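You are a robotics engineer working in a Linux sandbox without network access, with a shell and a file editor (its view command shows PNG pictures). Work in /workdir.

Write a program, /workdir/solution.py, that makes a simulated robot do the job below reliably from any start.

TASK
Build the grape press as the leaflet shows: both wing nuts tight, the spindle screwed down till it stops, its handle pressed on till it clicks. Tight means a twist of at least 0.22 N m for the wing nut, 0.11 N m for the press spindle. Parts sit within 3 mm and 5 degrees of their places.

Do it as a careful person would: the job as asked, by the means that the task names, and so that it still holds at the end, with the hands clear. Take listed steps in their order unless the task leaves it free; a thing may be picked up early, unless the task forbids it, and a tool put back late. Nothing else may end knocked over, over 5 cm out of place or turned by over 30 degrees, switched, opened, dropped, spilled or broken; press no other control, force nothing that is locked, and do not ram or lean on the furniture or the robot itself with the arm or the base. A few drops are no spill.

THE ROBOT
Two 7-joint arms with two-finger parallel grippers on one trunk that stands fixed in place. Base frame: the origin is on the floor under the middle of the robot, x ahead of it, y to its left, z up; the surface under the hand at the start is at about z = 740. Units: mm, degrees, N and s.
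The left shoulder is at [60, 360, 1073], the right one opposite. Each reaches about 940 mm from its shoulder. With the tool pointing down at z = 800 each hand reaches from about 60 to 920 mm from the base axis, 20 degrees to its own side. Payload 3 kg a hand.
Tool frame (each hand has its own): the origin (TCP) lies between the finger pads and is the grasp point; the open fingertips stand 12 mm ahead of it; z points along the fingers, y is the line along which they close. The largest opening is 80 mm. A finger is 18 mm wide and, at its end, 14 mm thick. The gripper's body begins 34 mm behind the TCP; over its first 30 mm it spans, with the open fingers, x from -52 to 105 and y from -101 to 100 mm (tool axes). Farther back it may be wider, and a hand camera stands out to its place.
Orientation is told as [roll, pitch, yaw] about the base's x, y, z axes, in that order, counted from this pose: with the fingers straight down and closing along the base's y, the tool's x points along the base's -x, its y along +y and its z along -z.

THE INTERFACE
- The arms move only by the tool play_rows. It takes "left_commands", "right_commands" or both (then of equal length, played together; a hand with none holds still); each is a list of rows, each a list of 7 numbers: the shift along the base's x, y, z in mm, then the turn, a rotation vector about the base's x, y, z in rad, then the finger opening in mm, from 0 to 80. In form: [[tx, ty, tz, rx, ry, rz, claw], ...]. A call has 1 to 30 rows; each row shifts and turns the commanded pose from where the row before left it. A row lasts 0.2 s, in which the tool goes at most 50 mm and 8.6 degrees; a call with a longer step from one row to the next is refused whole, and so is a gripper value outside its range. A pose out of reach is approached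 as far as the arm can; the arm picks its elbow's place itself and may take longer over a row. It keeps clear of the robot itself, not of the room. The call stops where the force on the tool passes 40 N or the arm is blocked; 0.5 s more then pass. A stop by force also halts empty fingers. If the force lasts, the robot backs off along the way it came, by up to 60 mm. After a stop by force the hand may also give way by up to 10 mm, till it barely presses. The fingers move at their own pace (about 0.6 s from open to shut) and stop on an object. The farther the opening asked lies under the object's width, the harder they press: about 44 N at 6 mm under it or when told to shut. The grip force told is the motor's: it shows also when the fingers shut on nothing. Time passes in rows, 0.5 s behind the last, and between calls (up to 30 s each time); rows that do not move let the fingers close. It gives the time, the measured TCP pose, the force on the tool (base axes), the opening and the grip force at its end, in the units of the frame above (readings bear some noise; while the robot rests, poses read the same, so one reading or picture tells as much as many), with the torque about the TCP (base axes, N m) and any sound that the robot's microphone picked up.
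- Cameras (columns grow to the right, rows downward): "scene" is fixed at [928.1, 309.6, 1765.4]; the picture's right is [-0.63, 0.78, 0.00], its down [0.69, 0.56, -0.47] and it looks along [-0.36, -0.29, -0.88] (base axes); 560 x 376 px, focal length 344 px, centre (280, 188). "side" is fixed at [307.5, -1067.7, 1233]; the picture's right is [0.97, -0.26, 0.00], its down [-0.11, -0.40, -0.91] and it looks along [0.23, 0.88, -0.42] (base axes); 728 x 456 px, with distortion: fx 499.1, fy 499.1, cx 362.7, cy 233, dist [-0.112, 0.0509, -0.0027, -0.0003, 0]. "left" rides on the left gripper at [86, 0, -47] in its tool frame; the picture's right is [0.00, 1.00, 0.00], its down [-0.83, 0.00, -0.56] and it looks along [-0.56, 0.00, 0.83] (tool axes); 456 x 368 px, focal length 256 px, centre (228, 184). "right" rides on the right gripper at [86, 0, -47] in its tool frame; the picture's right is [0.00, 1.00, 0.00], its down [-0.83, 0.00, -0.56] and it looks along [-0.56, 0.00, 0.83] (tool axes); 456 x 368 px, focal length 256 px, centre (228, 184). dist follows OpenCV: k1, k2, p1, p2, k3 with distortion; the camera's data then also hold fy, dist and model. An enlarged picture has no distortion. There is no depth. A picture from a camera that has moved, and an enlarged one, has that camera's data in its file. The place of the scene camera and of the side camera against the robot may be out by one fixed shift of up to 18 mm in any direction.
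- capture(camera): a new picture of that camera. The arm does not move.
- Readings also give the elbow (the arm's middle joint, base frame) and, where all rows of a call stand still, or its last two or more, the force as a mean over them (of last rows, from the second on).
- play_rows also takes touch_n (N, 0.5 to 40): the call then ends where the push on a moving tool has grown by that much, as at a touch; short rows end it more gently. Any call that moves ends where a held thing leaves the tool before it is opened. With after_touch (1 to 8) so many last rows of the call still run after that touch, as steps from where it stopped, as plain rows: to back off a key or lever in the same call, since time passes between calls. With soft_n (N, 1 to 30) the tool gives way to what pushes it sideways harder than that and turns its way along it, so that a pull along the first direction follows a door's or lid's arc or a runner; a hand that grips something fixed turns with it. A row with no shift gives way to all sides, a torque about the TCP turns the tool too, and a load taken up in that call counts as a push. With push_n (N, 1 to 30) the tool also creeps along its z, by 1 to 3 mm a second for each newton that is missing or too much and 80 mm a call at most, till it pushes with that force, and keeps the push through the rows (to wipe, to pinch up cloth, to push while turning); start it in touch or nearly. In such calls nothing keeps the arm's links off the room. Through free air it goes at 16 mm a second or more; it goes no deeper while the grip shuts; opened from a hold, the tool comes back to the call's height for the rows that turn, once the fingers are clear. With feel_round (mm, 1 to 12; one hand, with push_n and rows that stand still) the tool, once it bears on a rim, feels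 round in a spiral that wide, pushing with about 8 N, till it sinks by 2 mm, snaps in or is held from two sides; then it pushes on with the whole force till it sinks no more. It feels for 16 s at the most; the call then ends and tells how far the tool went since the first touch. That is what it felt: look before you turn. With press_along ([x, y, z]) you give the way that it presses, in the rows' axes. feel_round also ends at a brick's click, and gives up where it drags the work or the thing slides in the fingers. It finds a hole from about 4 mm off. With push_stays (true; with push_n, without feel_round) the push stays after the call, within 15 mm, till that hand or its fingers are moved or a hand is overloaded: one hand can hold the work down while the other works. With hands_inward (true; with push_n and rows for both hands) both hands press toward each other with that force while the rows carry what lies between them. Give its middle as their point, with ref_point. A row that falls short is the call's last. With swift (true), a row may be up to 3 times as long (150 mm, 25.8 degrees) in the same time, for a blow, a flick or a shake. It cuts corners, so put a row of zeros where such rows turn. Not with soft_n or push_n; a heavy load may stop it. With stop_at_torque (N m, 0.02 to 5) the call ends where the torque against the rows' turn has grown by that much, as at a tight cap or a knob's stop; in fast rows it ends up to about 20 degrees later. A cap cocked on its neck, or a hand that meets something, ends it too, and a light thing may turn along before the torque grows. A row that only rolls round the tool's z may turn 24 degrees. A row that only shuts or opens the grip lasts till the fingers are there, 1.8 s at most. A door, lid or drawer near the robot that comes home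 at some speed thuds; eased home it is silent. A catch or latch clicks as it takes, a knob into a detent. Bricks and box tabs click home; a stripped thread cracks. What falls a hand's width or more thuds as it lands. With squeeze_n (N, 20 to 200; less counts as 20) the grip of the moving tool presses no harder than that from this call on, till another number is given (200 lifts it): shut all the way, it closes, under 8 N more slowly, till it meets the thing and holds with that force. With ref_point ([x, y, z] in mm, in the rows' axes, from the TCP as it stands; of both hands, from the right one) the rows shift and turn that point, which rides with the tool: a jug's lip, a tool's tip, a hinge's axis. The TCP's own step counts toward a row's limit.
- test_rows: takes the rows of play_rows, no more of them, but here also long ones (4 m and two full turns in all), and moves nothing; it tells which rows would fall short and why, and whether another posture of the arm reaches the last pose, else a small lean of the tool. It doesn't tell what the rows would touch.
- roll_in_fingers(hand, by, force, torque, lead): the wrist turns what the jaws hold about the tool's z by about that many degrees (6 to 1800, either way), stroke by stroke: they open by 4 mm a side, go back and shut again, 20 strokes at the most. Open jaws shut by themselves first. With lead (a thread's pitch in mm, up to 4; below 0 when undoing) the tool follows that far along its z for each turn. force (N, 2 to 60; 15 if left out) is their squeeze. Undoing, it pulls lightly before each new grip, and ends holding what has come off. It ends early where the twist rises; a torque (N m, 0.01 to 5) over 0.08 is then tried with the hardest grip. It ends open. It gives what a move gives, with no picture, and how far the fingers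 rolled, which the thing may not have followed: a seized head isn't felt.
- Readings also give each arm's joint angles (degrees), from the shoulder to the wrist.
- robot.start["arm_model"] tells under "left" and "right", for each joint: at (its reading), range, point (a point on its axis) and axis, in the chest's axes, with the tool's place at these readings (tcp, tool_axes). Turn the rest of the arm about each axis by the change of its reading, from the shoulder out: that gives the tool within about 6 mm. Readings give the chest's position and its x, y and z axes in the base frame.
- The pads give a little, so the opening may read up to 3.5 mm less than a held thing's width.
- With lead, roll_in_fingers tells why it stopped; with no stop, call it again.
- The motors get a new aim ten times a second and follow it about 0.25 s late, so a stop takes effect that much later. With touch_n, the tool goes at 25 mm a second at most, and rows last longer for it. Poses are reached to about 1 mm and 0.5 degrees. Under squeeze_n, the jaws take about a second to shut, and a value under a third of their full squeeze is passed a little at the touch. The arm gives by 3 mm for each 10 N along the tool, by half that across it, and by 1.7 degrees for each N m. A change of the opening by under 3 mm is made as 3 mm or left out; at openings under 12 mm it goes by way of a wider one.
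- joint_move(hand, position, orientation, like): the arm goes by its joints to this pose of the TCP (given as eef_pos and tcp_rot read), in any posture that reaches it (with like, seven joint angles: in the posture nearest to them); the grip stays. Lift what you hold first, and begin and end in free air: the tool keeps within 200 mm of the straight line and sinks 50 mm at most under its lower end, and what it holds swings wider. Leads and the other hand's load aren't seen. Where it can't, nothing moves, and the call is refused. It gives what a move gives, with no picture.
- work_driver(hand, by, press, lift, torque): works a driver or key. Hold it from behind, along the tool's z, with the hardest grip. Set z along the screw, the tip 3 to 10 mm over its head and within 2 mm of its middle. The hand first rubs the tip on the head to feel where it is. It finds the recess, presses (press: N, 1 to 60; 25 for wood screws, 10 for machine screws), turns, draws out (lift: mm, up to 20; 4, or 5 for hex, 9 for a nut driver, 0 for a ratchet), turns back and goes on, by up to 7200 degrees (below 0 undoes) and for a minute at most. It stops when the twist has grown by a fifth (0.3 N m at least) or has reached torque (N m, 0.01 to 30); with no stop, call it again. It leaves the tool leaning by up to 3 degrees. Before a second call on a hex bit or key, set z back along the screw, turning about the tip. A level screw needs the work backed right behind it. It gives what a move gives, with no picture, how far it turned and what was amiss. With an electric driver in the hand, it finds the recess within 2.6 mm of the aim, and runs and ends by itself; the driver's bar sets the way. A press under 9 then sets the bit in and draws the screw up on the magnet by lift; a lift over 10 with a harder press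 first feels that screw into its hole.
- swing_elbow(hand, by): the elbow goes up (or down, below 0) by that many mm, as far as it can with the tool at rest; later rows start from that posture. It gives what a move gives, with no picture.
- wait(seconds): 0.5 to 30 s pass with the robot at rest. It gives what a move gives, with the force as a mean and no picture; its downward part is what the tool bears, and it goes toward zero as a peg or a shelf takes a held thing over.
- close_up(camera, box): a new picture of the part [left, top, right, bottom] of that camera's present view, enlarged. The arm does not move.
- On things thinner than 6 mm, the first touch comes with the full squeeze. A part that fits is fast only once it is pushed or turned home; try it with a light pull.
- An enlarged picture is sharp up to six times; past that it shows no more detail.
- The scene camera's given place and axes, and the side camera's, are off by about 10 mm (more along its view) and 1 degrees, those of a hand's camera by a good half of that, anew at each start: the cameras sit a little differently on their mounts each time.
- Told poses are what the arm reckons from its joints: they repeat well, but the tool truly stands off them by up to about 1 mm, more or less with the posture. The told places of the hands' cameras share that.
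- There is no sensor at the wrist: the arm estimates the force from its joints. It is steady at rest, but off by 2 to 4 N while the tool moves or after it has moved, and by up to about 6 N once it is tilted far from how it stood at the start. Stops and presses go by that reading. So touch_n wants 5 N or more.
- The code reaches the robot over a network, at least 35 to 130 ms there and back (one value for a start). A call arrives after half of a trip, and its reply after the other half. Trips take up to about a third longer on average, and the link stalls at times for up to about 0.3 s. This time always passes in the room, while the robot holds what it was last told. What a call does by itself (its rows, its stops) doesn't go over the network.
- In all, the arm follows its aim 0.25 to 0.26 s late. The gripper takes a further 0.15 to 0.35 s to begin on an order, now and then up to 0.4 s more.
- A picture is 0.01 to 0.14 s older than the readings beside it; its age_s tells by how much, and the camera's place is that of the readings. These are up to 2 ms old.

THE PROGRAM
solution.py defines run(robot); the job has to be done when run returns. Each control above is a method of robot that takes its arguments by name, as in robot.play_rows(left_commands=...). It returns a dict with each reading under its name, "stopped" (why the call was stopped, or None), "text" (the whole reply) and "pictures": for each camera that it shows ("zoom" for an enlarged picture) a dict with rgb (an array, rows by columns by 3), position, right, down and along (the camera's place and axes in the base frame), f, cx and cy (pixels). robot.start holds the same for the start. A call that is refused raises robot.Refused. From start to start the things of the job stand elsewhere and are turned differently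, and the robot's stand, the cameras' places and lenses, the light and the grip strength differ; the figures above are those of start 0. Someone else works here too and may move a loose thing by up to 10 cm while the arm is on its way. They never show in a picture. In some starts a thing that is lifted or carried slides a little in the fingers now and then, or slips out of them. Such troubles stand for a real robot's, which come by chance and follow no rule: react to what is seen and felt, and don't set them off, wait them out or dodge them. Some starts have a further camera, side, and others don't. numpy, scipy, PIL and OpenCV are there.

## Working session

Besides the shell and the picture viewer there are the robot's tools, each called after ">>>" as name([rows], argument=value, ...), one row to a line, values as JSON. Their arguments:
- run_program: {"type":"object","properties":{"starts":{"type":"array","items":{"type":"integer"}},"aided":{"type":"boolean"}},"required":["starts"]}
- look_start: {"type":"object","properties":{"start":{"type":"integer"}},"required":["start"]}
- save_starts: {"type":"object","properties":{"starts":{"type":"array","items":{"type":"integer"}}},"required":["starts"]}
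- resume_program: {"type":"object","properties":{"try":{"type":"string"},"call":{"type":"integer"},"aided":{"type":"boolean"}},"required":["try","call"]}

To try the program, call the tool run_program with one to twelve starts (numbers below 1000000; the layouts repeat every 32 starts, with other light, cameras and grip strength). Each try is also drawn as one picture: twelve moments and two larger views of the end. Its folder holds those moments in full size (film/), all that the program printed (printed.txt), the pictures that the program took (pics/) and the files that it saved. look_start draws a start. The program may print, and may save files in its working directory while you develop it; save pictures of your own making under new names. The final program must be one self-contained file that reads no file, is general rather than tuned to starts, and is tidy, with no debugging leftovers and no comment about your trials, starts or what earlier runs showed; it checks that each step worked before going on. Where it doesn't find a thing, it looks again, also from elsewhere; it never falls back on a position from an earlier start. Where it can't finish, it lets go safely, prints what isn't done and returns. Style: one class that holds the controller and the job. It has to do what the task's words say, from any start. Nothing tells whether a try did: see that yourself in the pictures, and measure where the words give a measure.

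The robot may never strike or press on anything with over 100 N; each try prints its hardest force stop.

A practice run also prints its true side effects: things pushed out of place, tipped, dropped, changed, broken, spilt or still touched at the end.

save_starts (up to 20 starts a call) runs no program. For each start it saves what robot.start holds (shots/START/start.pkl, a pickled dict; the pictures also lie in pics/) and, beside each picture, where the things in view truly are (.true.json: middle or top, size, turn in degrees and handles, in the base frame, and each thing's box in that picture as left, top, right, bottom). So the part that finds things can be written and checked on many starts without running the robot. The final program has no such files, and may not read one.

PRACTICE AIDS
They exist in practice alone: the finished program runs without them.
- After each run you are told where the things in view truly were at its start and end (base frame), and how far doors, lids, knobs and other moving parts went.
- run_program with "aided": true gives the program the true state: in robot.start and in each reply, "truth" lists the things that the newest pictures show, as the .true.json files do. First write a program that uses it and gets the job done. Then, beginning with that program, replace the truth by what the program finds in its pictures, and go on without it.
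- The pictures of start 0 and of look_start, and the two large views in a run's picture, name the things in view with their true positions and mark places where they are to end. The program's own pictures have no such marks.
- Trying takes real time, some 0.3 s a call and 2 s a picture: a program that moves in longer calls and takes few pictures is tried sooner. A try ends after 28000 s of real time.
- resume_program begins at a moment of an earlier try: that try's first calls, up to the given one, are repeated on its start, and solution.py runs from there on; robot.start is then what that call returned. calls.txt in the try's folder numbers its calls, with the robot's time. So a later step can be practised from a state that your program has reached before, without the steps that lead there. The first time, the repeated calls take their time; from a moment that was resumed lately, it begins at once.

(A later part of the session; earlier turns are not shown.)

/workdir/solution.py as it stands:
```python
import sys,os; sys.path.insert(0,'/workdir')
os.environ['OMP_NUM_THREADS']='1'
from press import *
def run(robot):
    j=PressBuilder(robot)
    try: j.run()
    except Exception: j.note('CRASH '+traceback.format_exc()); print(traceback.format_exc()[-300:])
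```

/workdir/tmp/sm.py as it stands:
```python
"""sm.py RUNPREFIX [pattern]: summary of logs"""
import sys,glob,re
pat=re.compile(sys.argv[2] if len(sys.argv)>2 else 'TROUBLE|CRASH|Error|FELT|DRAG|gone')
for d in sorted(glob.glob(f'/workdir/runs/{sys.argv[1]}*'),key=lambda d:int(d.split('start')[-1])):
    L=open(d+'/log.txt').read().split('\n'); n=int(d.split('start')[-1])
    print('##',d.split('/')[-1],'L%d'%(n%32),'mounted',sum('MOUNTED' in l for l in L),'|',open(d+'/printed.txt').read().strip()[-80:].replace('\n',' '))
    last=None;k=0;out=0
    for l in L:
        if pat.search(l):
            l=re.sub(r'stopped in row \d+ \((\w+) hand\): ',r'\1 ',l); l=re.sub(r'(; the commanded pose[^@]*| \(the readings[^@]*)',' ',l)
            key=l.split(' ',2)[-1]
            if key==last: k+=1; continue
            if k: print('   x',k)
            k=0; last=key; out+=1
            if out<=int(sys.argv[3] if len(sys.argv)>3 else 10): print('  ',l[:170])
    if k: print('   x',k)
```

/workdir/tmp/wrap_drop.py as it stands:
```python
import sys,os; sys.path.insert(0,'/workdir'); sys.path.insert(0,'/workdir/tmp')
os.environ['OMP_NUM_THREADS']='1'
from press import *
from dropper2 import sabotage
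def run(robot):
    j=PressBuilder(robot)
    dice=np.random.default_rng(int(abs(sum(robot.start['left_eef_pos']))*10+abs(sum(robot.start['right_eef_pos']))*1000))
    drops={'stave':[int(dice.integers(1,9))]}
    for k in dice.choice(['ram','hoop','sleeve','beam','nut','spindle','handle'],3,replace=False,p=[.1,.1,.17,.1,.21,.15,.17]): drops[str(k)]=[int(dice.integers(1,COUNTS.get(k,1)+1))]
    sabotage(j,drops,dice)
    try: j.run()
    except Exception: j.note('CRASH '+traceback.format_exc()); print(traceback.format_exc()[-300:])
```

```bash
cd /workdir; python tmp/sm.py 034; grep -n -E "handle" runs/034_start71/log.txt | cut -c1-170; cp tmp/wrap_drop.py solution.py
```

```text
## 034_start71 L7 mounted 17 | The press is built.
   518 717 TROUBLE left the held thing left the tool @move_part>travel
   606 836 TROUBLE the stave has caught on something @move_part>move_part
   843 1190 FELT beam left 0.3 d[-0.5 1.4 0.2|-4.6 -0.1 0.3] F [-1.1 -0.1  3. ]
   1072 1586 FELT spindle left 0.1 d[-1.3 2.4 -0.1|0.8 0.2 0.2] F [-0.7 -0.4  0.7]
15:190 181 found handle (377.0 -355.2 740.0 y-6.2 t0.0) 0.70 
227:1121 1678 plan handle (377.0 -355.2 740.0 y-6.2 t0.0) left lean 0 slide [0. 0. 0.] w24 /0 to (537.7 100.4 962.2 y90.0 t0.0) cost 10
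228:1133 1705 confirm handle 0.72 d[-0.3 0.3 0.0|-0.0 0.0 -0.0] far 0.73 d[-0.3 0.3 0.0|-0.0 0.0 -0.0]
229:1140 1715 hold handle 0.54 len 292 d[-0.7 -0.7 0.1|0.0 0.1 -0.2] gap 23.6
230:1145 1722 hold handle 0.63 len 301 d[0.5 0.8 0.2|-0.0 -0.3 -0.0] gap 23.6
232:1148 1725 put handle d[0.4 -0.1 0.0|-0.2 -0.2 0.0] F [-0.1  0.8  8.4]
233:1153 1728 seated handle 0.67 len 349 d[0.8 -0.1 -0.0|-0.4 0.0 -0.0]
234:1153 1728 MOUNTED handle
```

>>> run_program(starts=[96,97,99,102,104,105,109,111,112,115,116,119])

```text
start 96: the program ran to its end; ended at 2656 s after 1866 calls; force stops 0; side effects: none; picture: runs/035_start96/film.png
truly, at the start (base frame, mm): oak stave middle [728.0, 267.0, 787.0], turned -107.0 degrees; oak stave middle [571.0, 333.0, 787.0], turned 1.0 degrees; oak stave middle [480.0, 23.0, 787.0], turned 68.0 degrees; oak stave middle [494.0, 317.0, 787.0], turned 36.0 degrees; oak stave middle [449.0, 110.0, 787.0], turned 80.0 degrees; oak stave middle [773.0, 99.0, 787.0], turned -43.0 degrees; oak stave middle [422.0, 19.0, 787.0], turned -101.0 degrees; oak stave middle [698.0, 87.0, 787.0], turned 23.0 degrees; wooden ram middle [747.0, 177.0, 781.0], turned -173.0 degrees; iron hoop middle [824.0, -228.0, 748.0], turned 42.0 degrees; spacer sleeve middle [779.0, -16.0, 758.0], turned -32.0 degrees; spacer sleeve middle [656.0, -245.0, 758.0], turned -83.0 degrees; oak crossbeam middle [448.0, -314.0, 752.0], turned -82.0 degrees; wing nut middle [476.0, -146.0, 750.0], turned -31.0 degrees; wing nut middle [602.0, -250.0, 750.0], turned 140.0 degrees; press spindle middle [492.0, -366.0, 760.0], turned -56.0 degrees
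truly, at the end (base frame, mm): oak stave middle [683.0, -119.0, 829.0], turned 68.0 degrees; oak stave middle [618.0, -54.0, 829.0], turned -158.0 degrees; oak stave middle [591.0, -81.0, 829.0], turned 67.0 degrees; oak stave middle [656.0, -147.0, 829.0], turned -158.0 degrees; oak stave middle [591.0, -120.0, 829.0], turned -68.0 degrees; oak stave middle [618.0, -147.0, 829.0], turned -23.0 degrees; oak stave middle [656.0, -54.0, 829.0], turned 157.0 degrees; oak stave middle [683.0, -81.0, 829.0], turned -68.0 degrees; wooden ram middle [637.0, -101.0, 845.0], turned 83.0 degrees; iron hoop middle [637.0, -100.0, 869.0], turned 90.0 degrees; spacer sleeve middle [636.0, -2.0, 873.0], turned -32.0 degrees; spacer sleeve middle [637.0, -198.0, 873.0], turned -158.0 degrees; oak crossbeam middle [636.0, -100.0, 903.0], turned -90.0 degrees; wing nut middle [637.0, -2.0, 919.0], turned 84.0 degrees; wing nut middle [637.0, -198.0, 919.0], turned -25.0 degrees; press spindle middle [636.0, -100.0, 930.0], turned -15.0 degrees
The press is built.

start 97: the program ran to its end; ended at 3285 s after 2216 calls; force stops 0; side effects: none; picture: runs/035_start97/film.png
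truly, at the start (base frame, mm): oak stave middle [373.0, 464.0, 787.0], turned -115.0 degrees; oak stave middle [568.0, 508.0, 787.0], turned 146.0 degrees; oak stave middle [660.0, 223.0, 787.0], turned -171.0 degrees; oak stave middle [364.0, 143.0, 787.0], turned -106.0 degrees; oak stave middle [482.0, 227.0, 791.0], turned 103.0 degrees; oak stave middle [659.0, 420.0, 787.0], turned 120.0 degrees; oak stave middle [411.0, 205.0, 787.0], turned 154.0 degrees; oak stave middle [511.0, 544.0, 787.0], turned -3.0 degrees; wooden ram middle [673.0, 293.0, 781.0], turned -4.0 degrees; iron hoop middle [759.0, 3.0, 748.0], turned -162.0 degrees; spacer sleeve middle [578.0, -59.0, 758.0], turned 116.0 degrees; spacer sleeve middle [776.0, -311.0, 758.0], turned -172.0 degrees; oak crossbeam middle [357.0, -155.0, 752.0], turned -86.0 degrees; wing nut middle [394.0, 52.0, 750.0], turned -150.0 degrees; wing nut middle [368.0, -1.0, 750.0], turned -14.0 degrees; press spindle middle [485.0, -338.0, 751.0], turned 130.0 degrees
truly, at the end (base frame, mm): oak stave middle [556.0, 53.0, 829.0], turned -158.0 degrees; oak stave middle [518.0, 54.0, 830.0], turned 157.0 degrees; oak stave middle [491.0, 81.0, 829.0], turned -67.0 degrees; oak stave middle [583.0, 119.0, 829.0], turned -68.0 degrees; oak stave middle [518.0, 146.0, 829.0], turned -157.0 degrees; oak stave middle [583.0, 81.0, 829.0], turned 68.0 degrees; oak stave middle [491.0, 119.0, 829.0], turned 68.0 degrees; oak stave middle [556.0, 146.0, 829.0], turned -22.0 degrees; wooden ram middle [538.0, 99.0, 845.0], turned 41.0 degrees; iron hoop middle [538.0, 101.0, 869.0], turned 90.0 degrees; spacer sleeve middle [538.0, 198.0, 873.0], turned 38.0 degrees; spacer sleeve middle [538.0, 3.0, 873.0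], turned 114.0 degrees; oak crossbeam middle [538.0, 100.0, 903.0], turned -90.0 degrees; wing nut middle [537.0, 2.0, 919.0], turned 18.0 degrees; wing nut middle [443.0, 115.0, 750.0], turned 42.0 degrees; press spindle middle [485.0, -338.0, 751.0], turned 130.0 degrees
Not done: nut, spindle, handle

start 99: the program ran to its end; ended at 4443 s after 3479 calls; force stops 0; side effects: none; picture: runs/035_start99/film.png
truly, at the start (base frame, mm): oak stave middle [551.0, 126.0, 787.0], turned 25.0 degrees; oak stave middle [613.0, 432.0, 799.0], turned -164.0 degrees; oak stave middle [712.0, 234.0, 787.0], turned -24.0 degrees; oak stave middle [726.0, 417.0, 787.0], turned 30.0 degrees; oak stave middle [491.0, 132.0, 787.0], turned -141.0 degrees; oak stave middle [610.0, 265.0, 799.0], turned 142.0 degrees; oak stave middle [806.0, 240.0, 787.0], turned 117.0 degrees; oak stave middle [623.0, 494.0, 787.0], turned 28.0 degrees; wooden ram middle [490.0, 332.0, 781.0], turned 3.0 degrees; iron hoop middle [728.0, -179.0, 748.0], turned -12.0 degrees; spacer sleeve middle [486.0, -172.0, 758.0], turned -114.0 degrees; spacer sleeve middle [817.0, 77.0, 758.0], turned -3.0 degrees; oak crossbeam middle [539.0, -158.0, 752.0], turned -93.0 degrees; wing nut middle [582.0, -385.0, 750.0], turned -96.0 degrees; wing nut middle [621.0, -325.0, 750.0], turned -41.0 degrees; press spindle middle [759.0, -351.0, 761.0], turned -84.0 degrees
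truly, at the end (base frame, mm): oak stave middle [641.0, 31.0, 829.0], turned -68.0 degrees; oak stave middle [706.0, 96.0, 829.0], turned -23.0 degrees; oak stave middle [668.0, 4.0, 829.0], turned 158.0 degrees; oak stave middle [641.0, 69.0, 830.0], turned -113.0 degrees; oak stave middle [733.0, 30.0, 829.0], turned -113.0 degrees; oak stave middle [733.0, 69.0, 829.0], turned -67.0 degrees; oak stave middle [706.0, 3.0, 829.0], turned -157.0 degrees; oak stave middle [668.0, 96.0, 829.0], turned -157.0 degrees; wooden ram middle [687.0, 50.0, 845.0], turned 3.0 degrees; iron hoop middle [687.0, 50.0, 869.0], turned -90.0 degrees; spacer sleeve middle [687.0, 147.0, 873.0], turned 95.0 degrees; spacer sleeve middle [687.0, -48.0, 873.0], turned -158.0 degrees; oak crossbeam middle [688.0, 50.0, 903.0], turned 90.0 degrees; wing nut middle [552.0, -36.0, 747.0], turned -95.0 degrees; wing nut middle [687.0, -48.0, 919.0], turned -19.0 degrees; press spindle middle [759.0, -351.0, 761.0], turned -84.0 degrees
Not done: nut, spindle, handle

start 102: the program ran to its end; ended at 2005 s after 1392 calls; force stops 0; side effects: none; picture: runs/035_start102/film.png
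truly, at the start (base frame, mm): oak stave middle [220.0, 180.0, 787.0], turned 4.0 degrees; oak stave middle [426.0, 153.0, 787.0], turned -129.0 degrees; oak stave middle [473.0, 201.0, 787.0], turned 139.0 degrees; oak stave middle [538.0, 151.0, 787.0], turned -43.0 degrees; oak stave middle [450.0, 331.0, 787.0], turned -14.0 degrees; oak stave middle [484.0, 404.0, 787.0], turned 149.0 degrees; oak stave middle [282.0, 334.0, 787.0], turned 77.0 degrees; oak stave middle [243.0, -77.0, 787.0], turned 114.0 degrees; wooden ram middle [332.0, -32.0, 781.0], turned 64.0 degrees; iron hoop middle [644.0, -110.0, 748.0], turned -14.0 degrees; spacer sleeve middle [402.0, -392.0, 758.0], turned 138.0 degrees; spacer sleeve middle [605.0, -324.0, 758.0], turned -61.0 degrees; oak crossbeam middle [262.0, -270.0, 752.0], turned -90.0 degrees; wing nut middle [212.0, -225.0, 750.0], turned -103.0 degrees; wing nut middle [416.0, -208.0, 750.0], turned 77.0 degrees; press spindle middle [561.0, -195.0, 758.0], turned 24.0 degrees
truly, at the end (base frame, mm): oak stave middle [418.0, 46.0, 829.0], turned -158.0 degrees; oak stave middle [391.0, 19.0, 829.0], turned -112.0 degrees; oak stave middle [456.0, -46.0, 829.0], turned 23.0 degrees; oak stave middle [456.0, 46.0, 829.0], turned -23.0 degrees; oak stave middle [483.0, 19.0, 829.0], turned -68.0 degrees; oak stave middle [391.0, -19.0, 829.0], turned 113.0 degrees; oak stave middle [418.0, -46.0, 829.0], turned 158.0 degrees; oak stave middle [483.0, -20.0, 829.0], turned 68.0 degrees; wooden ram middle [437.0, -1.0, 845.0], turned -176.0 degrees; iron hoop middle [438.0, 0.0, 869.0], turned 90.0 degrees; spacer sleeve middle [437.0, -98.0, 873.0], turned 68.0 degrees; spacer sleeve middle [438.0, 98.0, 873.0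], turned 143.0 degrees; oak crossbeam middle [437.0, -1.0, 903.0], turned -90.0 degrees; wing nut middle [437.0, -98.0, 919.0], turned 17.0 degrees; wing nut middle [437.0, 98.0, 919.0], turned 59.0 degrees; press spindle middle [437.0, -1.0, 930.0], turned 15.0 degrees
The press is built.

start 104: the program ran to its end; ended at 1716 s after 1628 calls; force stops 0; side effects: gp ram on the floor; picture: runs/035_start104/film.png
truly, at the start (base frame, mm): oak stave middle [370.0, -36.0, 787.0], turned 166.0 degrees; oak stave middle [415.0, 33.0, 787.0], turned 72.0 degrees; oak stave middle [435.0, -54.0, 787.0], turned -158.0 degrees; oak stave middle [343.0, 185.0, 787.0], turned 1.0 degrees; oak stave middle [612.0, 206.0, 787.0], turned -170.0 degrees; oak stave middle [505.0, 36.0, 787.0], turned 38.0 degrees; oak stave middle [369.0, 330.0, 787.0], turned -158.0 degrees; oak stave middle [642.0, 249.0, 787.0], turned -22.0 degrees; wooden ram middle [643.0, 99.0, 781.0], turned 175.0 degrees; iron hoop middle [754.0, -164.0, 748.0], turned 168.0 degrees; spacer sleeve middle [466.0, -499.0, 758.0], turned 139.0 degrees; spacer sleeve middle [441.0, -150.0, 758.0], turned 0.0 degrees; oak crossbeam middle [355.0, -313.0, 752.0], turned 80.0 degrees; wing nut middle [568.0, -566.0, 750.0], turned -81.0 degrees; wing nut middle [337.0, -121.0, 750.0], turned 79.0 degrees; press spindle middle [681.0, -476.0, 751.0], turned -28.0 degrees
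truly, at the end (base frame, mm): oak stave middle [518.0, -146.0, 829.0], turned -23.0 degrees; oak stave middle [491.0, -81.0, 829.0], turned 67.0 degrees; oak stave middle [491.0, -120.0, 829.0], turned 112.0 degrees; oak stave middle [583.0, -81.0, 829.0], turned -68.0 degrees; oak stave middle [583.0, -119.0, 829.0], turned -113.0 degrees; oak stave middle [556.0, -146.0, 829.0], turned -157.0 degrees; oak stave middle [556.0, -54.0, 829.0], turned 158.0 degrees; oak stave middle [518.0, -54.0, 829.0], turned -157.0 degrees; wooden ram middle [564.0, 1212.0, 41.0], turned 104.0 degrees; iron hoop middle [754.0, -164.0, 748.0], turned 168.0 degrees; spacer sleeve middle [466.0, -499.0, 758.0], turned 139.0 degrees; spacer sleeve middle [441.0, -150.0, 758.0], turned 0.0 degrees; oak crossbeam middle [355.0, -313.0, 752.0], turned 80.0 degrees; wing nut middle [568.0, -566.0, 750.0], turned -81.0 degrees; wing nut middle [337.0, -121.0, 750.0], turned 79.0 degrees; press spindle middle [681.0, -476.0, 751.0], turned -28.0 degrees
Not done: ram, hoop, sleeve, beam, nut, spindle, handle

start 105: the program ran to its end; ended at 2465 s after 1726 calls; force stops 0; side effects: none; picture: runs/035_start105/film.png
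truly, at the start (base frame, mm): oak stave middle [586.0, 424.0, 787.0], turned -163.0 degrees; oak stave middle [670.0, 405.0, 787.0], turned 97.0 degrees; oak stave middle [454.0, 333.0, 787.0], turned 36.0 degrees; oak stave middle [734.0, 129.0, 787.0], turned 12.0 degrees; oak stave middle [493.0, 52.0, 787.0], turned -18.0 degrees; oak stave middle [756.0, 318.0, 787.0], turned 144.0 degrees; oak stave middle [430.0, 281.0, 787.0], turned 45.0 degrees; oak stave middle [795.0, -40.0, 787.0], turned -16.0 degrees; wooden ram middle [722.0, 215.0, 781.0], turned 109.0 degrees; iron hoop middle [813.0, -247.0, 748.0], turned -34.0 degrees; spacer sleeve middle [745.0, 21.0, 758.0], turned -77.0 degrees; spacer sleeve middle [612.0, -270.0, 758.0], turned 128.0 degrees; oak crossbeam middle [455.0, -306.0, 752.0], turned 78.0 degrees; wing nut middle [498.0, -53.0, 750.0], turned -30.0 degrees; wing nut middle [629.0, -177.0, 750.0], turned 74.0 degrees; press spindle middle [716.0, -168.0, 751.0], turned -15.0 degrees
truly, at the end (base frame, mm): oak stave middle [590.0, 19.0, 829.0], turned -112.0 degrees; oak stave middle [618.0, -46.0, 829.0], turned -23.0 degrees; oak stave middle [656.0, -46.0, 829.0], turned 23.0 degrees; oak stave middle [618.0, 46.0, 829.0], turned -157.0 degrees; oak stave middle [683.0, -19.0, 829.0], turned -113.0 degrees; oak stave middle [591.0, -19.0, 830.0], turned 112.0 degrees; oak stave middle [683.0, 19.0, 829.0], turned -67.0 degrees; oak stave middle [656.0, 46.0, 829.0], turned 158.0 degrees; wooden ram middle [637.0, 0.0, 845.0], turned -11.0 degrees; iron hoop middle [637.0, -1.0, 869.0], turned -90.0 degrees; spacer sleeve middle [637.0, 98.0, 873.0], turned 128.0 degrees; spacer sleeve middle [637.0, -99.0, 873.0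], turned 128.0 degrees; oak crossbeam middle [638.0, -1.0, 903.0], turned -90.0 degrees; wing nut middle [637.0, -98.0, 919.0], turned -19.0 degrees; wing nut middle [637.0, 98.0, 919.0], turned -19.0 degrees; press spindle middle [638.0, -1.0, 930.0], turned -105.0 degrees
The press is built.

start 109: the program ran to its end; ended at 2556 s after 1820 calls; force stops 0; side effects: none; picture: runs/035_start109/film.png
truly, at the start (base frame, mm): oak stave middle [557.0, 191.0, 787.0], turned -41.0 degrees; oak stave middle [436.0, 61.0, 787.0], turned -166.0 degrees; oak stave middle [624.0, 179.0, 787.0], turned 3.0 degrees; oak stave middle [551.0, 259.0, 787.0], turned 41.0 degrees; oak stave middle [565.0, 331.0, 787.0], turned -50.0 degrees; oak stave middle [382.0, 157.0, 787.0], turned -26.0 degrees; oak stave middle [383.0, 287.0, 787.0], turned 171.0 degrees; oak stave middle [504.0, 67.0, 787.0], turned 22.0 degrees; wooden ram middle [670.0, -91.0, 781.0], turned -63.0 degrees; iron hoop middle [698.0, -259.0, 748.0], turned 7.0 degrees; spacer sleeve middle [363.0, -92.0, 758.0], turned 91.0 degrees; spacer sleeve middle [555.0, -570.0, 758.0], turned -175.0 degrees; oak crossbeam middle [413.0, -236.0, 752.0], turned 107.0 degrees; wing nut middle [604.0, -396.0, 750.0], turned -71.0 degrees; wing nut middle [383.0, -472.0, 750.0], turned -147.0 degrees; press spindle middle [776.0, -184.0, 751.0], turned -3.0 degrees
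truly, at the end (base frame, mm): oak stave middle [583.0, -81.0, 829.0], turned -67.0 degrees; oak stave middle [491.0, -119.0, 829.0], turned 112.0 degrees; oak stave middle [518.0, -146.0, 829.0], turned 157.0 degrees; oak stave middle [556.0, -54.0, 829.0], turned -23.0 degrees; oak stave middle [583.0, -119.0, 829.0], turned -112.0 degrees; oak stave middle [491.0, -81.0, 829.0], turned 68.0 degrees; oak stave middle [556.0, -146.0, 829.0], turned -158.0 degrees; oak stave middle [518.0, -54.0, 829.0], turned -158.0 degrees; wooden ram middle [536.0, -100.0, 845.0], turned -138.0 degrees; iron hoop middle [537.0, -100.0, 869.0], turned 90.0 degrees; spacer sleeve middle [537.0, -199.0, 873.0], turned -60.0 degrees; spacer sleeve middle [537.0, -3.0, 873.0], turned 128.0 degrees; oak crossbeam middle [537.0, -100.0, 903.0], turned 90.0 degrees; wing nut middle [537.0, -2.0, 919.0], turned -108.0 degrees; wing nut middle [537.0, -198.0, 919.0], turned 14.0 degrees; press spindle middle [537.0, -100.0, 930.0], turned -15.0 degrees
The press is built.

start 111: the program ran to its end; ended at 2355 s after 1733 calls; force stops 0; side effects: none; picture: runs/035_start111/film.png
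truly, at the start (base frame, mm): oak stave middle [427.0, 40.0, 787.0], turned 137.0 degrees; oak stave middle [326.0, 83.0, 787.0], turned 87.0 degrees; oak stave middle [655.0, 42.0, 787.0], turned 95.0 degrees; oak stave middle [679.0, -45.0, 787.0], turned 109.0 degrees; oak stave middle [700.0, 117.0, 787.0], turned 151.0 degrees; oak stave middle [306.0, -40.0, 787.0], turned 93.0 degrees; oak stave middle [567.0, 328.0, 787.0], turned 102.0 degrees; oak stave middle [576.0, 197.0, 787.0], turned -159.0 degrees; wooden ram middle [609.0, 118.0, 781.0], turned -93.0 degrees; iron hoop middle [736.0, -301.0, 748.0], turned 38.0 degrees; spacer sleeve middle [360.0, -404.0, 758.0], turned -162.0 degrees; spacer sleeve middle [343.0, -125.0, 758.0], turned -89.0 degrees; oak crossbeam middle [410.0, -210.0, 752.0], turned 88.0 degrees; wing nut middle [337.0, -255.0, 750.0], turned -166.0 degrees; wing nut middle [436.0, -524.0, 750.0], turned -45.0 degrees; press spindle middle [802.0, -276.0, 759.0], turned 110.0 degrees
truly, at the end (base frame, mm): oak stave middle [583.0, -81.0, 829.0], turned -67.0 degrees; oak stave middle [491.0, -81.0, 830.0], turned 68.0 degrees; oak stave middle [556.0, -146.0, 829.0], turned -158.0 degrees; oak stave middle [518.0, -146.0, 829.0], turned -22.0 degrees; oak stave middle [556.0, -54.0, 829.0], turned 157.0 degrees; oak stave middle [583.0, -119.0, 830.0], turned 67.0 degrees; oak stave middle [491.0, -120.0, 829.0], turned 113.0 degrees; oak stave middle [518.0, -54.0, 829.0], turned -158.0 degrees; wooden ram middle [536.0, -101.0, 845.0], turned 108.0 degrees; iron hoop middle [537.0, -100.0, 869.0], turned -90.0 degrees; spacer sleeve middle [538.0, -3.0, 873.0], turned 123.0 degrees; spacer sleeve middle [537.0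, -199.0, 873.0], turned 117.0 degrees; oak crossbeam middle [537.0, -101.0, 903.0], turned 90.0 degrees; wing nut middle [537.0, -198.0, 919.0], turned 154.0 degrees; wing nut middle [537.0, -2.0, 919.0], turned 154.0 degrees; press spindle middle [537.0, -101.0, 930.0], turned -135.0 degrees
The press is built.

start 112: the program ran to its end; ended at 1658 s after 1171 calls; force stops 0; side effects: none; picture: runs/035_start112/film.png
truly, at the start (base frame, mm): oak stave middle [421.0, 197.0, 787.0], turned 1.0 degrees; oak stave middle [454.0, 10.0, 787.0], turned 143.0 degrees; oak stave middle [522.0, -22.0, 787.0], turned 79.0 degrees; oak stave middle [596.0, 427.0, 787.0], turned -59.0 degrees; oak stave middle [743.0, 90.0, 787.0], turned -10.0 degrees; oak stave middle [595.0, 146.0, 787.0], turned 98.0 degrees; oak stave middle [682.0, 373.0, 787.0], turned 2.0 degrees; oak stave middle [664.0, 241.0, 787.0], turned 126.0 degrees; wooden ram middle [762.0, 307.0, 781.0], turned 76.0 degrees; iron hoop middle [857.0, -144.0, 748.0], turned -8.0 degrees; spacer sleeve middle [517.0, 44.0, 758.0], turned 120.0 degrees; spacer sleeve middle [700.0, -168.0, 758.0], turned 61.0 degrees; oak crossbeam middle [446.0, -286.0, 752.0], turned -95.0 degrees; wing nut middle [633.0, -228.0, 750.0], turned -143.0 degrees; wing nut middle [524.0, -163.0, 750.0], turned -8.0 degrees; press spindle middle [731.0, -461.0, 751.0], turned -167.0 degrees
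truly, at the end (base frame, mm): oak stave middle [683.0, 19.0, 829.0], turned -68.0 degrees; oak stave middle [591.0, 19.0, 829.0], turned -113.0 degrees; oak stave middle [618.0, -47.0, 829.0], turned -23.0 degrees; oak stave middle [618.0, 46.0, 829.0], turned -157.0 degrees; oak stave middle [657.0, 46.0, 829.0], turned -23.0 degrees; oak stave middle [656.0, -47.0, 829.0], turned 22.0 degrees; oak stave middle [683.0, -19.0, 829.0], turned -113.0 degrees; oak stave middle [591.0, -19.0, 829.0], turned 112.0 degrees; wooden ram middle [638.0, 2.0, 845.0], turned -57.0 degrees; iron hoop middle [637.0, 1.0, 869.0], turned -90.0 degrees; spacer sleeve middle [637.0, 98.0, 873.0], turned -36.0 degrees; spacer sleeve middle [637.0, -97.0, 873.0], turned -82.0 degrees; oak crossbeam middle [637.0, 0.0, 903.0], turned -90.0 degrees; wing nut middle [637.0, 98.0, 919.0], turned 163.0 degrees; wing nut middle [637.0, -98.0, 919.0], turned -17.0 degrees; press spindle middle [637.0, 0.0, 930.0], turned 45.0 degrees
The press is built.

start 115: the program ran to its end; ended at 3316 s after 2298 calls; force stops 0; side effects: none; picture: runs/035_start115/film.png
truly, at the start (base frame, mm): oak stave middle [359.0, 199.0, 787.0], turned 127.0 degrees; oak stave middle [261.0, 276.0, 787.0], turned -117.0 degrees; oak stave middle [658.0, 215.0, 787.0], turned 45.0 degrees; oak stave middle [582.0, 381.0, 787.0], turned -112.0 degrees; oak stave middle [555.0, 209.0, 787.0], turned 120.0 degrees; oak stave middle [590.0, 55.0, 787.0], turned -83.0 degrees; oak stave middle [495.0, 272.0, 787.0], turned 99.0 degrees; oak stave middle [380.0, -36.0, 787.0], turned 133.0 degrees; wooden ram middle [579.0, 295.0, 781.0], turned -84.0 degrees; iron hoop middle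 [721.0, -107.0, 748.0], turned -122.0 degrees; spacer sleeve middle [316.0, 114.0, 758.0], turned 51.0 degrees; spacer sleeve middle [275.0, -95.0, 758.0], turned -143.0 degrees; oak crossbeam middle [350.0, -326.0, 752.0], turned 79.0 degrees; wing nut middle [312.0, -166.0, 750.0], turned 95.0 degrees; wing nut middle [306.0, -7.0, 750.0], turned -91.0 degrees; press spindle middle [673.0, -121.0, 761.0], turned 65.0 degrees
truly, at the end (base frame, mm): oak stave middle [468.0, 96.0, 829.0], turned -157.0 degrees; oak stave middle [468.0, 4.0, 829.0], turned 157.0 degrees; oak stave middle [441.0, 31.0, 830.0], turned -68.0 degrees; oak stave middle [533.0, 31.0, 829.0], turned -113.0 degrees; oak stave middle [506.0, 96.0, 829.0], turned -23.0 degrees; oak stave middle [506.0, 3.0, 829.0], turned -157.0 degrees; oak stave middle [441.0, 69.0, 829.0], turned -113.0 degrees; oak stave middle [534.0, 69.0, 829.0], turned -68.0 degrees; wooden ram middle [488.0, 50.0, 845.0], turned -115.0 degrees; iron hoop middle [487.0, 50.0, 869.0], turned -90.0 degrees; spacer sleeve middle [487.0, 148.0, 873.0], turned -98.0 degrees; spacer sleeve middle [487.0, -49.0, 873.0], turned 66.0 degrees; oak crossbeam middle [487.0, 49.0, 903.0], turned 90.0 degrees; wing nut middle [487.0, -48.0, 919.0], turned 83.0 degrees; wing nut middle [347.0, -6.0, 747.0], turned -52.0 degrees; press spindle middle [681.0, -301.0, 751.0], turned -18.0 degrees
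Not done: nut, spindle, handle

start 116: the program ran to its end; ended at 2883 s after 2120 calls; force stops 0; side effects: none; picture: runs/035_start116/film.png
truly, at the start (base frame, mm): oak stave middle [726.0, 150.0, 787.0], turned 140.0 degrees; oak stave middle [740.0, 64.0, 787.0], turned 46.0 degrees; oak stave middle [519.0, 119.0, 787.0], turned 29.0 degrees; oak stave middle [764.0, 293.0, 787.0], turned 180.0 degrees; oak stave middle [701.0, 367.0, 787.0], turned 149.0 degrees; oak stave middle [504.0, 17.0, 787.0], turned -67.0 degrees; oak stave middle [814.0, 110.0, 787.0], turned -30.0 degrees; oak stave middle [472.0, 406.0, 787.0], turned 11.0 degrees; wooden ram middle [791.0, -28.0, 781.0], turned 60.0 degrees; iron hoop middle [794.0, -234.0, 748.0], turned -94.0 degrees; spacer sleeve middle [671.0, -160.0, 758.0], turned 38.0 degrees; spacer sleeve middle [855.0, -442.0, 758.0], turned 145.0 degrees; oak crossbeam middle [434.0, -250.0, 752.0], turned -92.0 degrees; wing nut middle [501.0, -314.0, 750.0], turned -9.0 degrees; wing nut middle [571.0, -132.0, 750.0], turned 27.0 degrees; press spindle middle [540.0, -426.0, 751.0], turned -138.0 degrees
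truly, at the end (base frame, mm): oak stave middle [656.0, -46.0, 830.0], turned -157.0 degrees; oak stave middle [618.0, -46.0, 829.0], turned 157.0 degrees; oak stave middle [591.0, 20.0, 829.0], turned -113.0 degrees; oak stave middle [591.0, -19.0, 829.0], turned -67.0 degrees; oak stave middle [683.0, -19.0, 829.0], turned 67.0 degrees; oak stave middle [683.0, 19.0, 829.0], turned -68.0 degrees; oak stave middle [656.0, 46.0, 829.0], turned 158.0 degrees; oak stave middle [618.0, 46.0, 829.0], turned -158.0 degrees; wooden ram middle [637.0, 1.0, 845.0], turned -91.0 degrees; iron hoop middle [636.0, 0.0, 869.0], turned 90.0 degrees; spacer sleeve middle [638.0, 98.0, 873.0], turned -37.0 degrees; spacer sleeve middle [637.0, -98.0, 873.0], turned -6.0 degrees; oak crossbeam middle [638.0, 0.0, 903.0], turned -90.0 degrees; wing nut middle [637.0, 98.0, 919.0], turned 164.0 degrees; wing nut middle [637.0, -98.0, 919.0], turned -20.0 degrees; press spindle middle [638.0, 0.0, 930.0], turned -43.0 degrees
The press is built.

start 119: the program ran to its end; ended at 2793 s after 2064 calls; force stops 0; side effects: none; picture: runs/035_start119/film.png
truly, at the start (base frame, mm): oak stave middle [657.0, 445.0, 787.0], turned 80.0 degrees; oak stave middle [466.0, 199.0, 787.0], turned 43.0 degrees; oak stave middle [693.0, 319.0, 787.0], turned -93.0 degrees; oak stave middle [474.0, 512.0, 787.0], turned 34.0 degrees; oak stave middle [751.0, 231.0, 787.0], turned 87.0 degrees; oak stave middle [641.0, 595.0, 787.0], turned 13.0 degrees; oak stave middle [622.0, 555.0, 787.0], turned 68.0 degrees; oak stave middle [537.0, 268.0, 787.0], turned -89.0 degrees; wooden ram middle [748.0, 419.0, 781.0], turned 50.0 degrees; iron hoop middle [792.0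, -84.0, 748.0], turned -94.0 degrees; spacer sleeve middle [798.0, 75.0, 758.0], turned 165.0 degrees; spacer sleeve middle [573.0, -116.0, 758.0], turned -28.0 degrees; oak crossbeam middle [530.0, -47.0, 752.0], turned 179.0 degrees; wing nut middle [755.0, 134.0, 750.0], turned -125.0 degrees; wing nut middle [519.0, 226.0, 750.0], turned 9.0 degrees; press spindle middle [593.0, -240.0, 751.0], turned -89.0 degrees
truly, at the end (base frame, mm): oak stave middle [591.0, 170.0, 829.0], turned -112.0 degrees; oak stave middle [656.0, 104.0, 829.0], turned -158.0 degrees; oak stave middle [656.0, 196.0, 829.0], turned 157.0 degrees; oak stave middle [618.0, 104.0, 830.0], turned -23.0 degrees; oak stave middle [618.0, 196.0, 829.0], turned -157.0 degrees; oak stave middle [683.0, 131.0, 829.0], turned -113.0 degrees; oak stave middle [591.0, 131.0, 829.0], turned -68.0 degrees; oak stave middle [683.0, 169.0, 829.0], turned -67.0 degrees; wooden ram middle [636.0, 151.0, 845.0], turned -25.0 degrees; iron hoop middle [637.0, 151.0, 869.0], turned -90.0 degrees; spacer sleeve middle [637.0, 52.0, 873.0], turned 165.0 degrees; spacer sleeve middle [638.0, 248.0, 873.0], turned -67.0 degrees; oak crossbeam middle [637.0, 150.0, 903.0], turned 90.0 degrees; wing nut middle [637.0, 52.0, 919.0], turned 164.0 degrees; wing nut middle [637.0, 248.0, 919.0], turned -14.0 degrees; press spindle middle [637.0, 150.0, 930.0], turned -45.0 degrees
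The press is built.
```

```bash
cd /workdir; cp tmp/solution_033.py solution.py; python tmp/sm.py 035 'DROP|TROUBLE|CRASH|DRAG' 14 | grep -v 'dropped for practice' | cut -c1-150
```

```text
## 035_start96 L0 mounted 17 | The press is built.
   330 424 DROP stave from (109.1 156.6 117.4 y137.2 t9.5)
   502 668 TROUBLE left the held thing left the tool @move_part>travel
   594 799 TROUBLE the stave has caught on something @move_part>move_part
   710 963 DROP ram from (26.3 133.8 192.1 y0.0 t4.3)
   748 995 plan ram (787.3 53.7 782.2 y0.7 t106.8) left lean 0 slide [-23.   9.   0.] DRAG
   757 1013 plan ram (787.3 54.0 782.4 y0.8 t106.9) left lean 0 slide [-23.   9.   0.] DRAG
   794 1049 plan ram (789.8 47.7 782.4 y8.5 t112.4) left lean 20 slide [-19.  16.   0.] DRAG
   803 1068 plan ram (789.8 47.7 782.4 y8.4 t112.4) left lean 20 slide [-19.  16.   0.] DRAG
   840 1103 plan ram (788.5 60.3 781.4 y5.7 t111.8) left lean 0 slide [-23.   9.   0.] DRAG
   852 1123 plan ram (788.6 60.3 781.6 y5.8 t111.9) left lean 0 slide [-23.   9.   0.] DRAG
   892 1162 plan ram (789.1 60.3 781.4 y7.3 t111.8) left lean 0 slide [-23.   9.   0.] DRAG
   904 1183 plan ram (789.0 60.5 781.5 y7.3 t111.8) left lean 0 slide [-23.   9.   0.] DRAG
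## 035_start97 L1 mounted 14 | Not done: nut, spindle, handle
   310 370 DROP stave from (22.1 200.9 115.8 y145.8 t3.0)
   734 1002 DROP nut from (-84.2 -97.5 147.7 y-13.8 t7.9)
   900 1272 TROUBLE no nut can be picked up @move_part>step
   x 22
## 035_start99 L3 mounted 14 | Not done: nut, spindle, handle
   297 381 DROP stave from (-63.8 101.5 115.9 y142.1 t4.4)
   780 1087 DROP beam from (-91.6 -127.2 140.4 y-92.4 t8.0)
   2057 2752 DROP nut from (-51.1 -168.1 148.0 y84.1 t5.0)
   2104 2807 TROUBLE no nut can be picked up @move_part>step
   x 17
## 035_start102 L6 mounted 17 | The press is built.
   325 409 TROUBLE the fingers missed the stave @move_part>move_part
   500 660 DROP stave from (39.8 -143.3 102.8 y120.0 t3.2)
   667 898 TROUBLE the hoop is not where it was @move_part>confirm
   949 1311 DROP nut from (-17.8 -151.9 172.8 y76.9 t5.4)
   1022 1416 TROUBLE the nut has slipped @move_part>pick
   1231 1750 TROUBLE the arm fell short @move_part>glide
## 035_start104 L8 mounted 8 | Not done: ram, hoop, sleeve, beam, nut, spindle, handle
   335 427 TROUBLE the fingers missed the stave @move_part>move_part
   456 601 TROUBLE right the held thing left the tool @move_part>lift_off
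   613 819 TROUBLE left the held thing left the tool @move_part>travel
   857 1066 DROP stave from (20.3 -119.1 193.2 y-150.2 t11.7)
   980 1235 DROP ram from (55.7 117.3 194.7 y-0.0 t6.6)
## 035_start105 L9 mounted 17 | The press is built.
   318 391 DROP stave from (23.0 187.3 115.6 y96.1 t3.0)
   609 821 DROP ram from (47.9 102.6 201.9 y-0.7 t12.4)
   860 1187 DROP beam from (-91.3 -156.8 177.9 y77.6 t15.6)
   1070 1447 TROUBLE no beam can be picked up @move_part>step
   1580 2294 DROP handle from (-32.0 -143.7 201.8 y-88.5 t7.7)
## 035_start109 L13 mounted 17 | The press is built.
   317 404 DROP stave from (67.6 185.8 116.7 y3.0 t6.6)
   682 938 TROUBLE the sleeve is not where it was @move_part>confirm
   738 1011 DROP sleeve from (22.9 -181.0 113.4 y1.7 t15.1)
   776 1042 plan sleeve (502.7 -273.4 749.5 y6.1 t89.9) right lean 0 slide [ 42. -15.   0.] DRAG
   791 1068 plan sleeve (502.9 -273.6 749.8 y6.7 t89.8) right lean 0 slide [75.  0.  0.] DRAG
   1068 1526 DROP nut from (-45.6 -182.6 149.7 y33.3 t8.4)
   1369 2016 DROP handle from (100.2 -154.5 146.3 y89.6 t8.7)
   1420 2078 TROUBLE something is in the way to the handle @move_part>move_part
## 035_start111 L15 mounted 17 | The press is built.
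   353 366 TROUBLE left the held thing left the tool @move_part>travel
   418 442 DROP stave from (43.2 195.5 116.1 y-158.7 t5.0)
   722 898 TROUBLE the stave has caught on something @move_part>move_part
   859 1100 TROUBLE left the held thing left the tool @move_part>travel
   1139 1412 DROP hoop from (71.1 -8.9 166.1 y-142.1 t10.5)
   1542 2085 DROP spindle from (72.6 -54.6 198.7 y-108.3 t76.6)
## 035_start112 L16 mounted 17 | The press is built.
   350 434 DROP stave from (-2.0 113.5 196.2 y-59.2 t10.9)
   521 676 DROP ram from (56.2 140.9 116.3 y0.0 t1.0)
   599 766 DROP hoop from (134.3 -78.6 148.5 y170.6 t11.6)
   968 1355 DROP spindle from (33.2 -262.5 139.5 y79.5 t90.7)
## 035_start115 L19 mounted 14 | Not done: nut, spindle, handle
   215 244 DROP stave from (-77.1 75.0 117.3 y-53.3 t9.1)
   268 298 plan stave (354.0 100.0 747.0 y-104.1 t90.0) left lean 0 slide [ 13. -74.   0.] DRAG
   277 314 plan stave (354.0 100.2 747.0 y-104.1 t90.0) left lean 0 slide [ 13. -74.   0.] DRAG
   415 522 TROUBLE the stave has slipped @move_part>insert
   544 711 TROUBLE right the held thing left the tool @move_part>travel
   1189 1603 DROP nut from (-172.8 -49.6 60.7 y-91.4 t7.9)
   1242 1668 TROUBLE no nut can be picked up @move_part>step
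   x 20
## 035_start116 L20 mounted 17 | The press is built.
   304 383 DROP stave from (194.4 111.4 117.9 y148.4 t12.1)
   352 439 TROUBLE the fingers missed the stave @move_part>move_part
   x 1
   518 662 plan stave (862.4 95.7 755.0 y-87.5 t90.0) left lean 20 slide [-84.  71.   0.] DRAG
   527 679 TROUBLE no stave can be picked up @move_part>step
   558 708 plan stave (862.6 95.5 755.0 y-87.6 t90.0) left lean 20 slide [-84.  71.   0.] DRAG
   567 725 TROUBLE no stave can be picked up @move_part>step
   598 754 plan stave (862.8 95.4 755.0 y-87.5 t90.0) left lean 20 slide [-84.  71.   0.] DRAG
   607 769 TROUBLE no stave can be picked up @move_part>step
   638 794 plan stave (862.7 95.5 755.0 y-87.5 t90.0) left lean 20 slide [-84.  71.   0.] DRAG
   647 807 TROUBLE no stave can be picked up @move_part>step
   x 1
   718 873 plan stave (862.8 95.5 755.0 y-87.5 t90.0) left lean 20 slide [-84.  71.   0.] DRAG
   727 885 TROUBLE no stave can be picked up @move_part>step
   758 907 plan stave (863.0 95.4 755.0 y-87.5 t90.0) left lean 20 slide [-84.  71.   0.] DRAG
## 035_start119 L23 mounted 17 | The press is built.
   362 484 DROP stave from (-67.2 120.1 121.5 y-146.1 t10.6)
   400 512 plan stave (572.4 323.2 768.9 y93.4 t89.7) left lean 0 slide [ -4. -25.   0.] DRAG
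   415 534 plan stave (572.6 322.6 768.9 y93.3 t89.9) left lean 0 slide [ -4. -25.   0.] DRAG
   464 596 TROUBLE the stave has slipped @move_part>pick
   594 769 TROUBLE right the held thing left the tool @move_part>travel
   629 791 plan stave (727.9 35.0 755.0 y56.7 t90.0) left lean 0 slide [ 8. 44.  0.] DRAG
   638 805 plan stave (727.6 34.5 755.0 y56.8 t90.0) left lean 0 slide [ 8. 44.  0.] DRAG
   960 1287 DROP hoop from (131.7 -197.8 137.4 y86.8 t8.4)
   1054 1399 DROP sleeve from (-33.3 -179.2 139.6 y-0.8 t10.1)
   1092 1424 plan sleeve (521.2 68.9 750.5 y-52.0 t90.6) left lean 0 slide [-55.  95.   0.] DRAG
   1104 1447 plan sleeve (521.4 68.5 751.4 y-52.3 t90.0) left lean 0 slide [-55.  95.   0.] DRAG
```

```bash
cd /workdir; for r in 99:2057:2150 115:1189:1290 97:860:950; do IFS=: read n a b <<< $r; echo "## $n"; awk -v a=$a -v b=$b '$1>=a && $1<=b' runs/035_start$n/log.txt | cut -c1-170 | head -12; done; echo; awk '$1>=304 && $1<=530' runs/035_start116/log.txt | cut -c1-170 | grep -v -E 'hold|seat|put|MOUNT'; awk '$1>=758 && $1<=1100' runs/035_start116/log.txt | grep -E 'plan|TROUBLE' | cut -c1-150 | head -20
```

```text
## 99
2057 2752 DROP nut from (-51.1 -168.1 148.0 y84.1 t5.0)
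2060 2755 TROUBLE dropped for practice @move_part>move_part
2092 2775 found nut (541.0 -34.6 748.4 y-7.4 t98.5) 0.61 free
2104 2807 inspect nut 0.57 (541.0 -34.6 748.4 y-7.4 t98.5) -> (541.2 -34.8 748.9 y-5.9 t97.1) 3 
2104 2807 TROUBLE no nut can be picked up @move_part>step
2150 2853 found nut (541.3 -34.7 748.2 y-7.3 t98.1) 0.62 free
## 115
1189 1603 DROP nut from (-172.8 -49.6 60.7 y-91.4 t7.9)
1192 1607 TROUBLE dropped for practice @move_part>move_part
1227 1632 found nut (338.6 -11.9 748.9 y36.4 t97.1) 0.53 
1242 1668 inspect nut 0.68 (338.6 -11.9 748.9 y36.4 t97.1) -> (338.7 -11.7 748.9 y36.1 t97.1) 3 
1242 1668 TROUBLE no nut can be picked up @move_part>step
1285 1714 found nut (338.8 -11.8 748.2 y35.8 t98.2) 0.55 free
## 97
881 1232 tighten 0.35/0.36 0.24/0.08 0.29/0.21 0.35/0.24 0.65/0.48 0.71/0.53 gap 15.5
881 1232 turned 2157 tight True
882 1233 sprang d[0.0 -0.1 -1.1|0.0 -0.0 -1.0] Tz 0.53 -> -0.02
885 1234 height nut 0.63 d[-0.1 0.6 0.8|0.0 0.0 -146.3] over 0.8 first 0.22
900 1272 inspect nut 0.63 (442.4 114.7 740.0 y-136.6 t0.0) -> (442.5 115.4 740.0 y-137.7 t0.0) 3 
900 1272 TROUBLE no nut can be picked up @move_part>step
943 1322 found nut (442.2 115.4 740.0 y42.6 t0.0) 0.61 

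304 383 DROP stave from (194.4 111.4 117.9 y148.4 t12.1)
307 387 TROUBLE dropped for practice @move_part>move_part
342 414 found stave (862.4 95.7 755.0 y-87.5 t90.0) 0.52 
342 414 plan stave (739.7 63.5 740.0 y-134.4 t0.0) left lean 15 slide [0. 0. 0.] w6 /15 to (655.8 46.1 782.0 y157.4 t0.0) cost 10
349 434 confirm stave 0.77 d[0.2 0.7 0.0|-0.0 0.0 0.1] far 0.77 d[0.2 0.7 0.0|-0.0 0.0 0.1]
352 439 TROUBLE the fingers missed the stave @move_part>move_part
390 470 plan stave (471.8 406.4 740.0 y-168.7 t0.0) left lean 7 slide [0. 0. 0.] w14 /8 to (617.5 46.1 782.0 y22.4 t0.0) cost 12
394 483 confirm stave 0.82 d[0.7 -0.1 -0.0|-0.0 0.0 -0.1] far 0.82 d[0.7 -0.1 -0.0|-0.0 0.0 -0.1]
414 514 plan stave (725.5 149.9 741.2 y140.0 t0.0) left lean 15 slide [0. 0. 0.] w6 /15 to (655.7 -46.3 782.0 y-157.6 t0.0) cost 16
423 531 inspect stave 0.72 (725.5 149.9 741.2 y140.0 t0.0) -> (725.8 149.8 741.0 y139.9 t0.1) 3 free
423 531 plan stave (739.9 64.1 740.0 y-134.3 t0.0) left lean 15 slide [0. 0. 0.] w6 /15 to (655.7 -46.3 782.0 y-157.6 t0.0) cost 16
426 540 confirm stave 0.60 d[-0.3 -0.9 0.0|-0.0 0.0 0.1] far 0.60 d[-0.3 -0.9 0.0|-0.0 0.0 0.1]
429 545 TROUBLE the fingers missed the stave @move_part>move_part
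461 569 plan stave (725.8 149.8 741.0 y139.9 t0.1) left lean 15 slide [0. 0. 0.] w6 /15 to (655.7 -46.3 782.0 y-157.6 t0.0) cost 19
473 590 inspect stave 0.69 (725.8 149.8 741.0 y139.9 t0.1) -> (725.9 149.7 741.0 y140.0 t0.2) 3 free
473 590 plan stave (725.9 149.7 741.0 y140.0 t0.2) left lean 15 slide [0. 0. 0.] w6 /15 to (655.7 -46.3 782.0 y-157.6 t0.0) cost 19
476 600 confirm stave 0.73 d[-0.2 0.2 0.1|-0.0 0.2 -0.3] far 0.73 d[-0.3 0.3 0.5|-0.1 0.1 -0.4]
495 626 plan stave (739.5 63.3 740.0 y-134.2 t0.0) left lean 15 slide [0. 0. 0.] w6 /15 to (617.4 -46.3 782.0 y-22.6 t0.0) cost 31
498 636 confirm stave 0.58 d[-0.2 0.0 0.0|0.0 -0.0 -0.7] far 0.58 d[-0.2 0.1 0.0|0.0 -0.0 -0.7]
518 662 plan stave (862.4 95.7 755.0 y-87.5 t90.0) left lean 20 slide [-84.  71.   0.] DRAG
527 679 inspect stave 0.73 (862.4 95.7 755.0 y-87.5 t90.0) -> (862.4 96.1 755.7 y-87.5 t89.9) 3 free
527 679 TROUBLE no stave can be picked up @move_part>step
758 907 plan stave (863.0 95.4 755.0 y-87.5 t90.0) left lean 20 slide [-84.  71.   0.] DRAG
767 927 plan stave (862.4 95.9 756.0 y-87.5 t90.0) left lean 20 slide [-84.  71.   0.] DRAG
806 965 plan stave (862.2 98.9 747.0 y-124.8 t90.0) left lean 35 slide [-22.  39.   0.] DRAG
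818 990 plan stave (861.8 99.4 748.1 y-124.7 t90.0) left lean 35 slide [-12.  22.   0.] DRAG
854 1027 plan stave (862.7 100.9 747.0 y-124.7 t90.0) left lean 35 slide [-12.  22.   0.] DRAG
863 1049 plan stave (862.1 101.3 747.9 y-124.7 t90.1) left lean 35 slide [-12.  22.   0.] DRAG
899 1086 plan stave (862.1 101.7 748.3 y-124.7 t90.1) left lean 20 slide [-12.  22.   0.] DRAG
911 1110 plan stave (862.2 101.8 748.0 y-124.7 t89.9) left lean 50 slide [-12.  22.   0.] DRAG
951 1159 plan stave (863.7 103.3 747.0 y-123.7 t90.0) left lean 35 slide [-22.  39.   0.] DRAG
960 1180 plan stave (863.2 103.7 748.1 y-123.6 t90.1) left lean 35 slide [-12.  22.   0.] DRAG
996 1221 plan stave (867.2 110.9 747.0 y-121.9 t90.0) left lean 35 slide [-22.  39.   0.] DRAG
1006 1246 TROUBLE the stave is not where it was @move_part>move_part
1037 1263 plan stave (867.1 110.6 747.0 y-121.9 t90.0) left lean 35 slide [-22.  39.   0.] DRAG
1046 1287 plan stave (866.5 111.3 747.9 y-121.8 t90.0) left lean 20 slide [-8. 44.  0.] DRAG
1083 1330 plan stave (861.9 147.5 747.0 y-122.2 t90.0) left lean 0 slide [-25.   0.   0.] DRAG
1092 1346 plan stave (861.4 147.9 747.9 y-122.2 t89.9) left lean 0 slide [-25.   0.   0.] DRAG
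```

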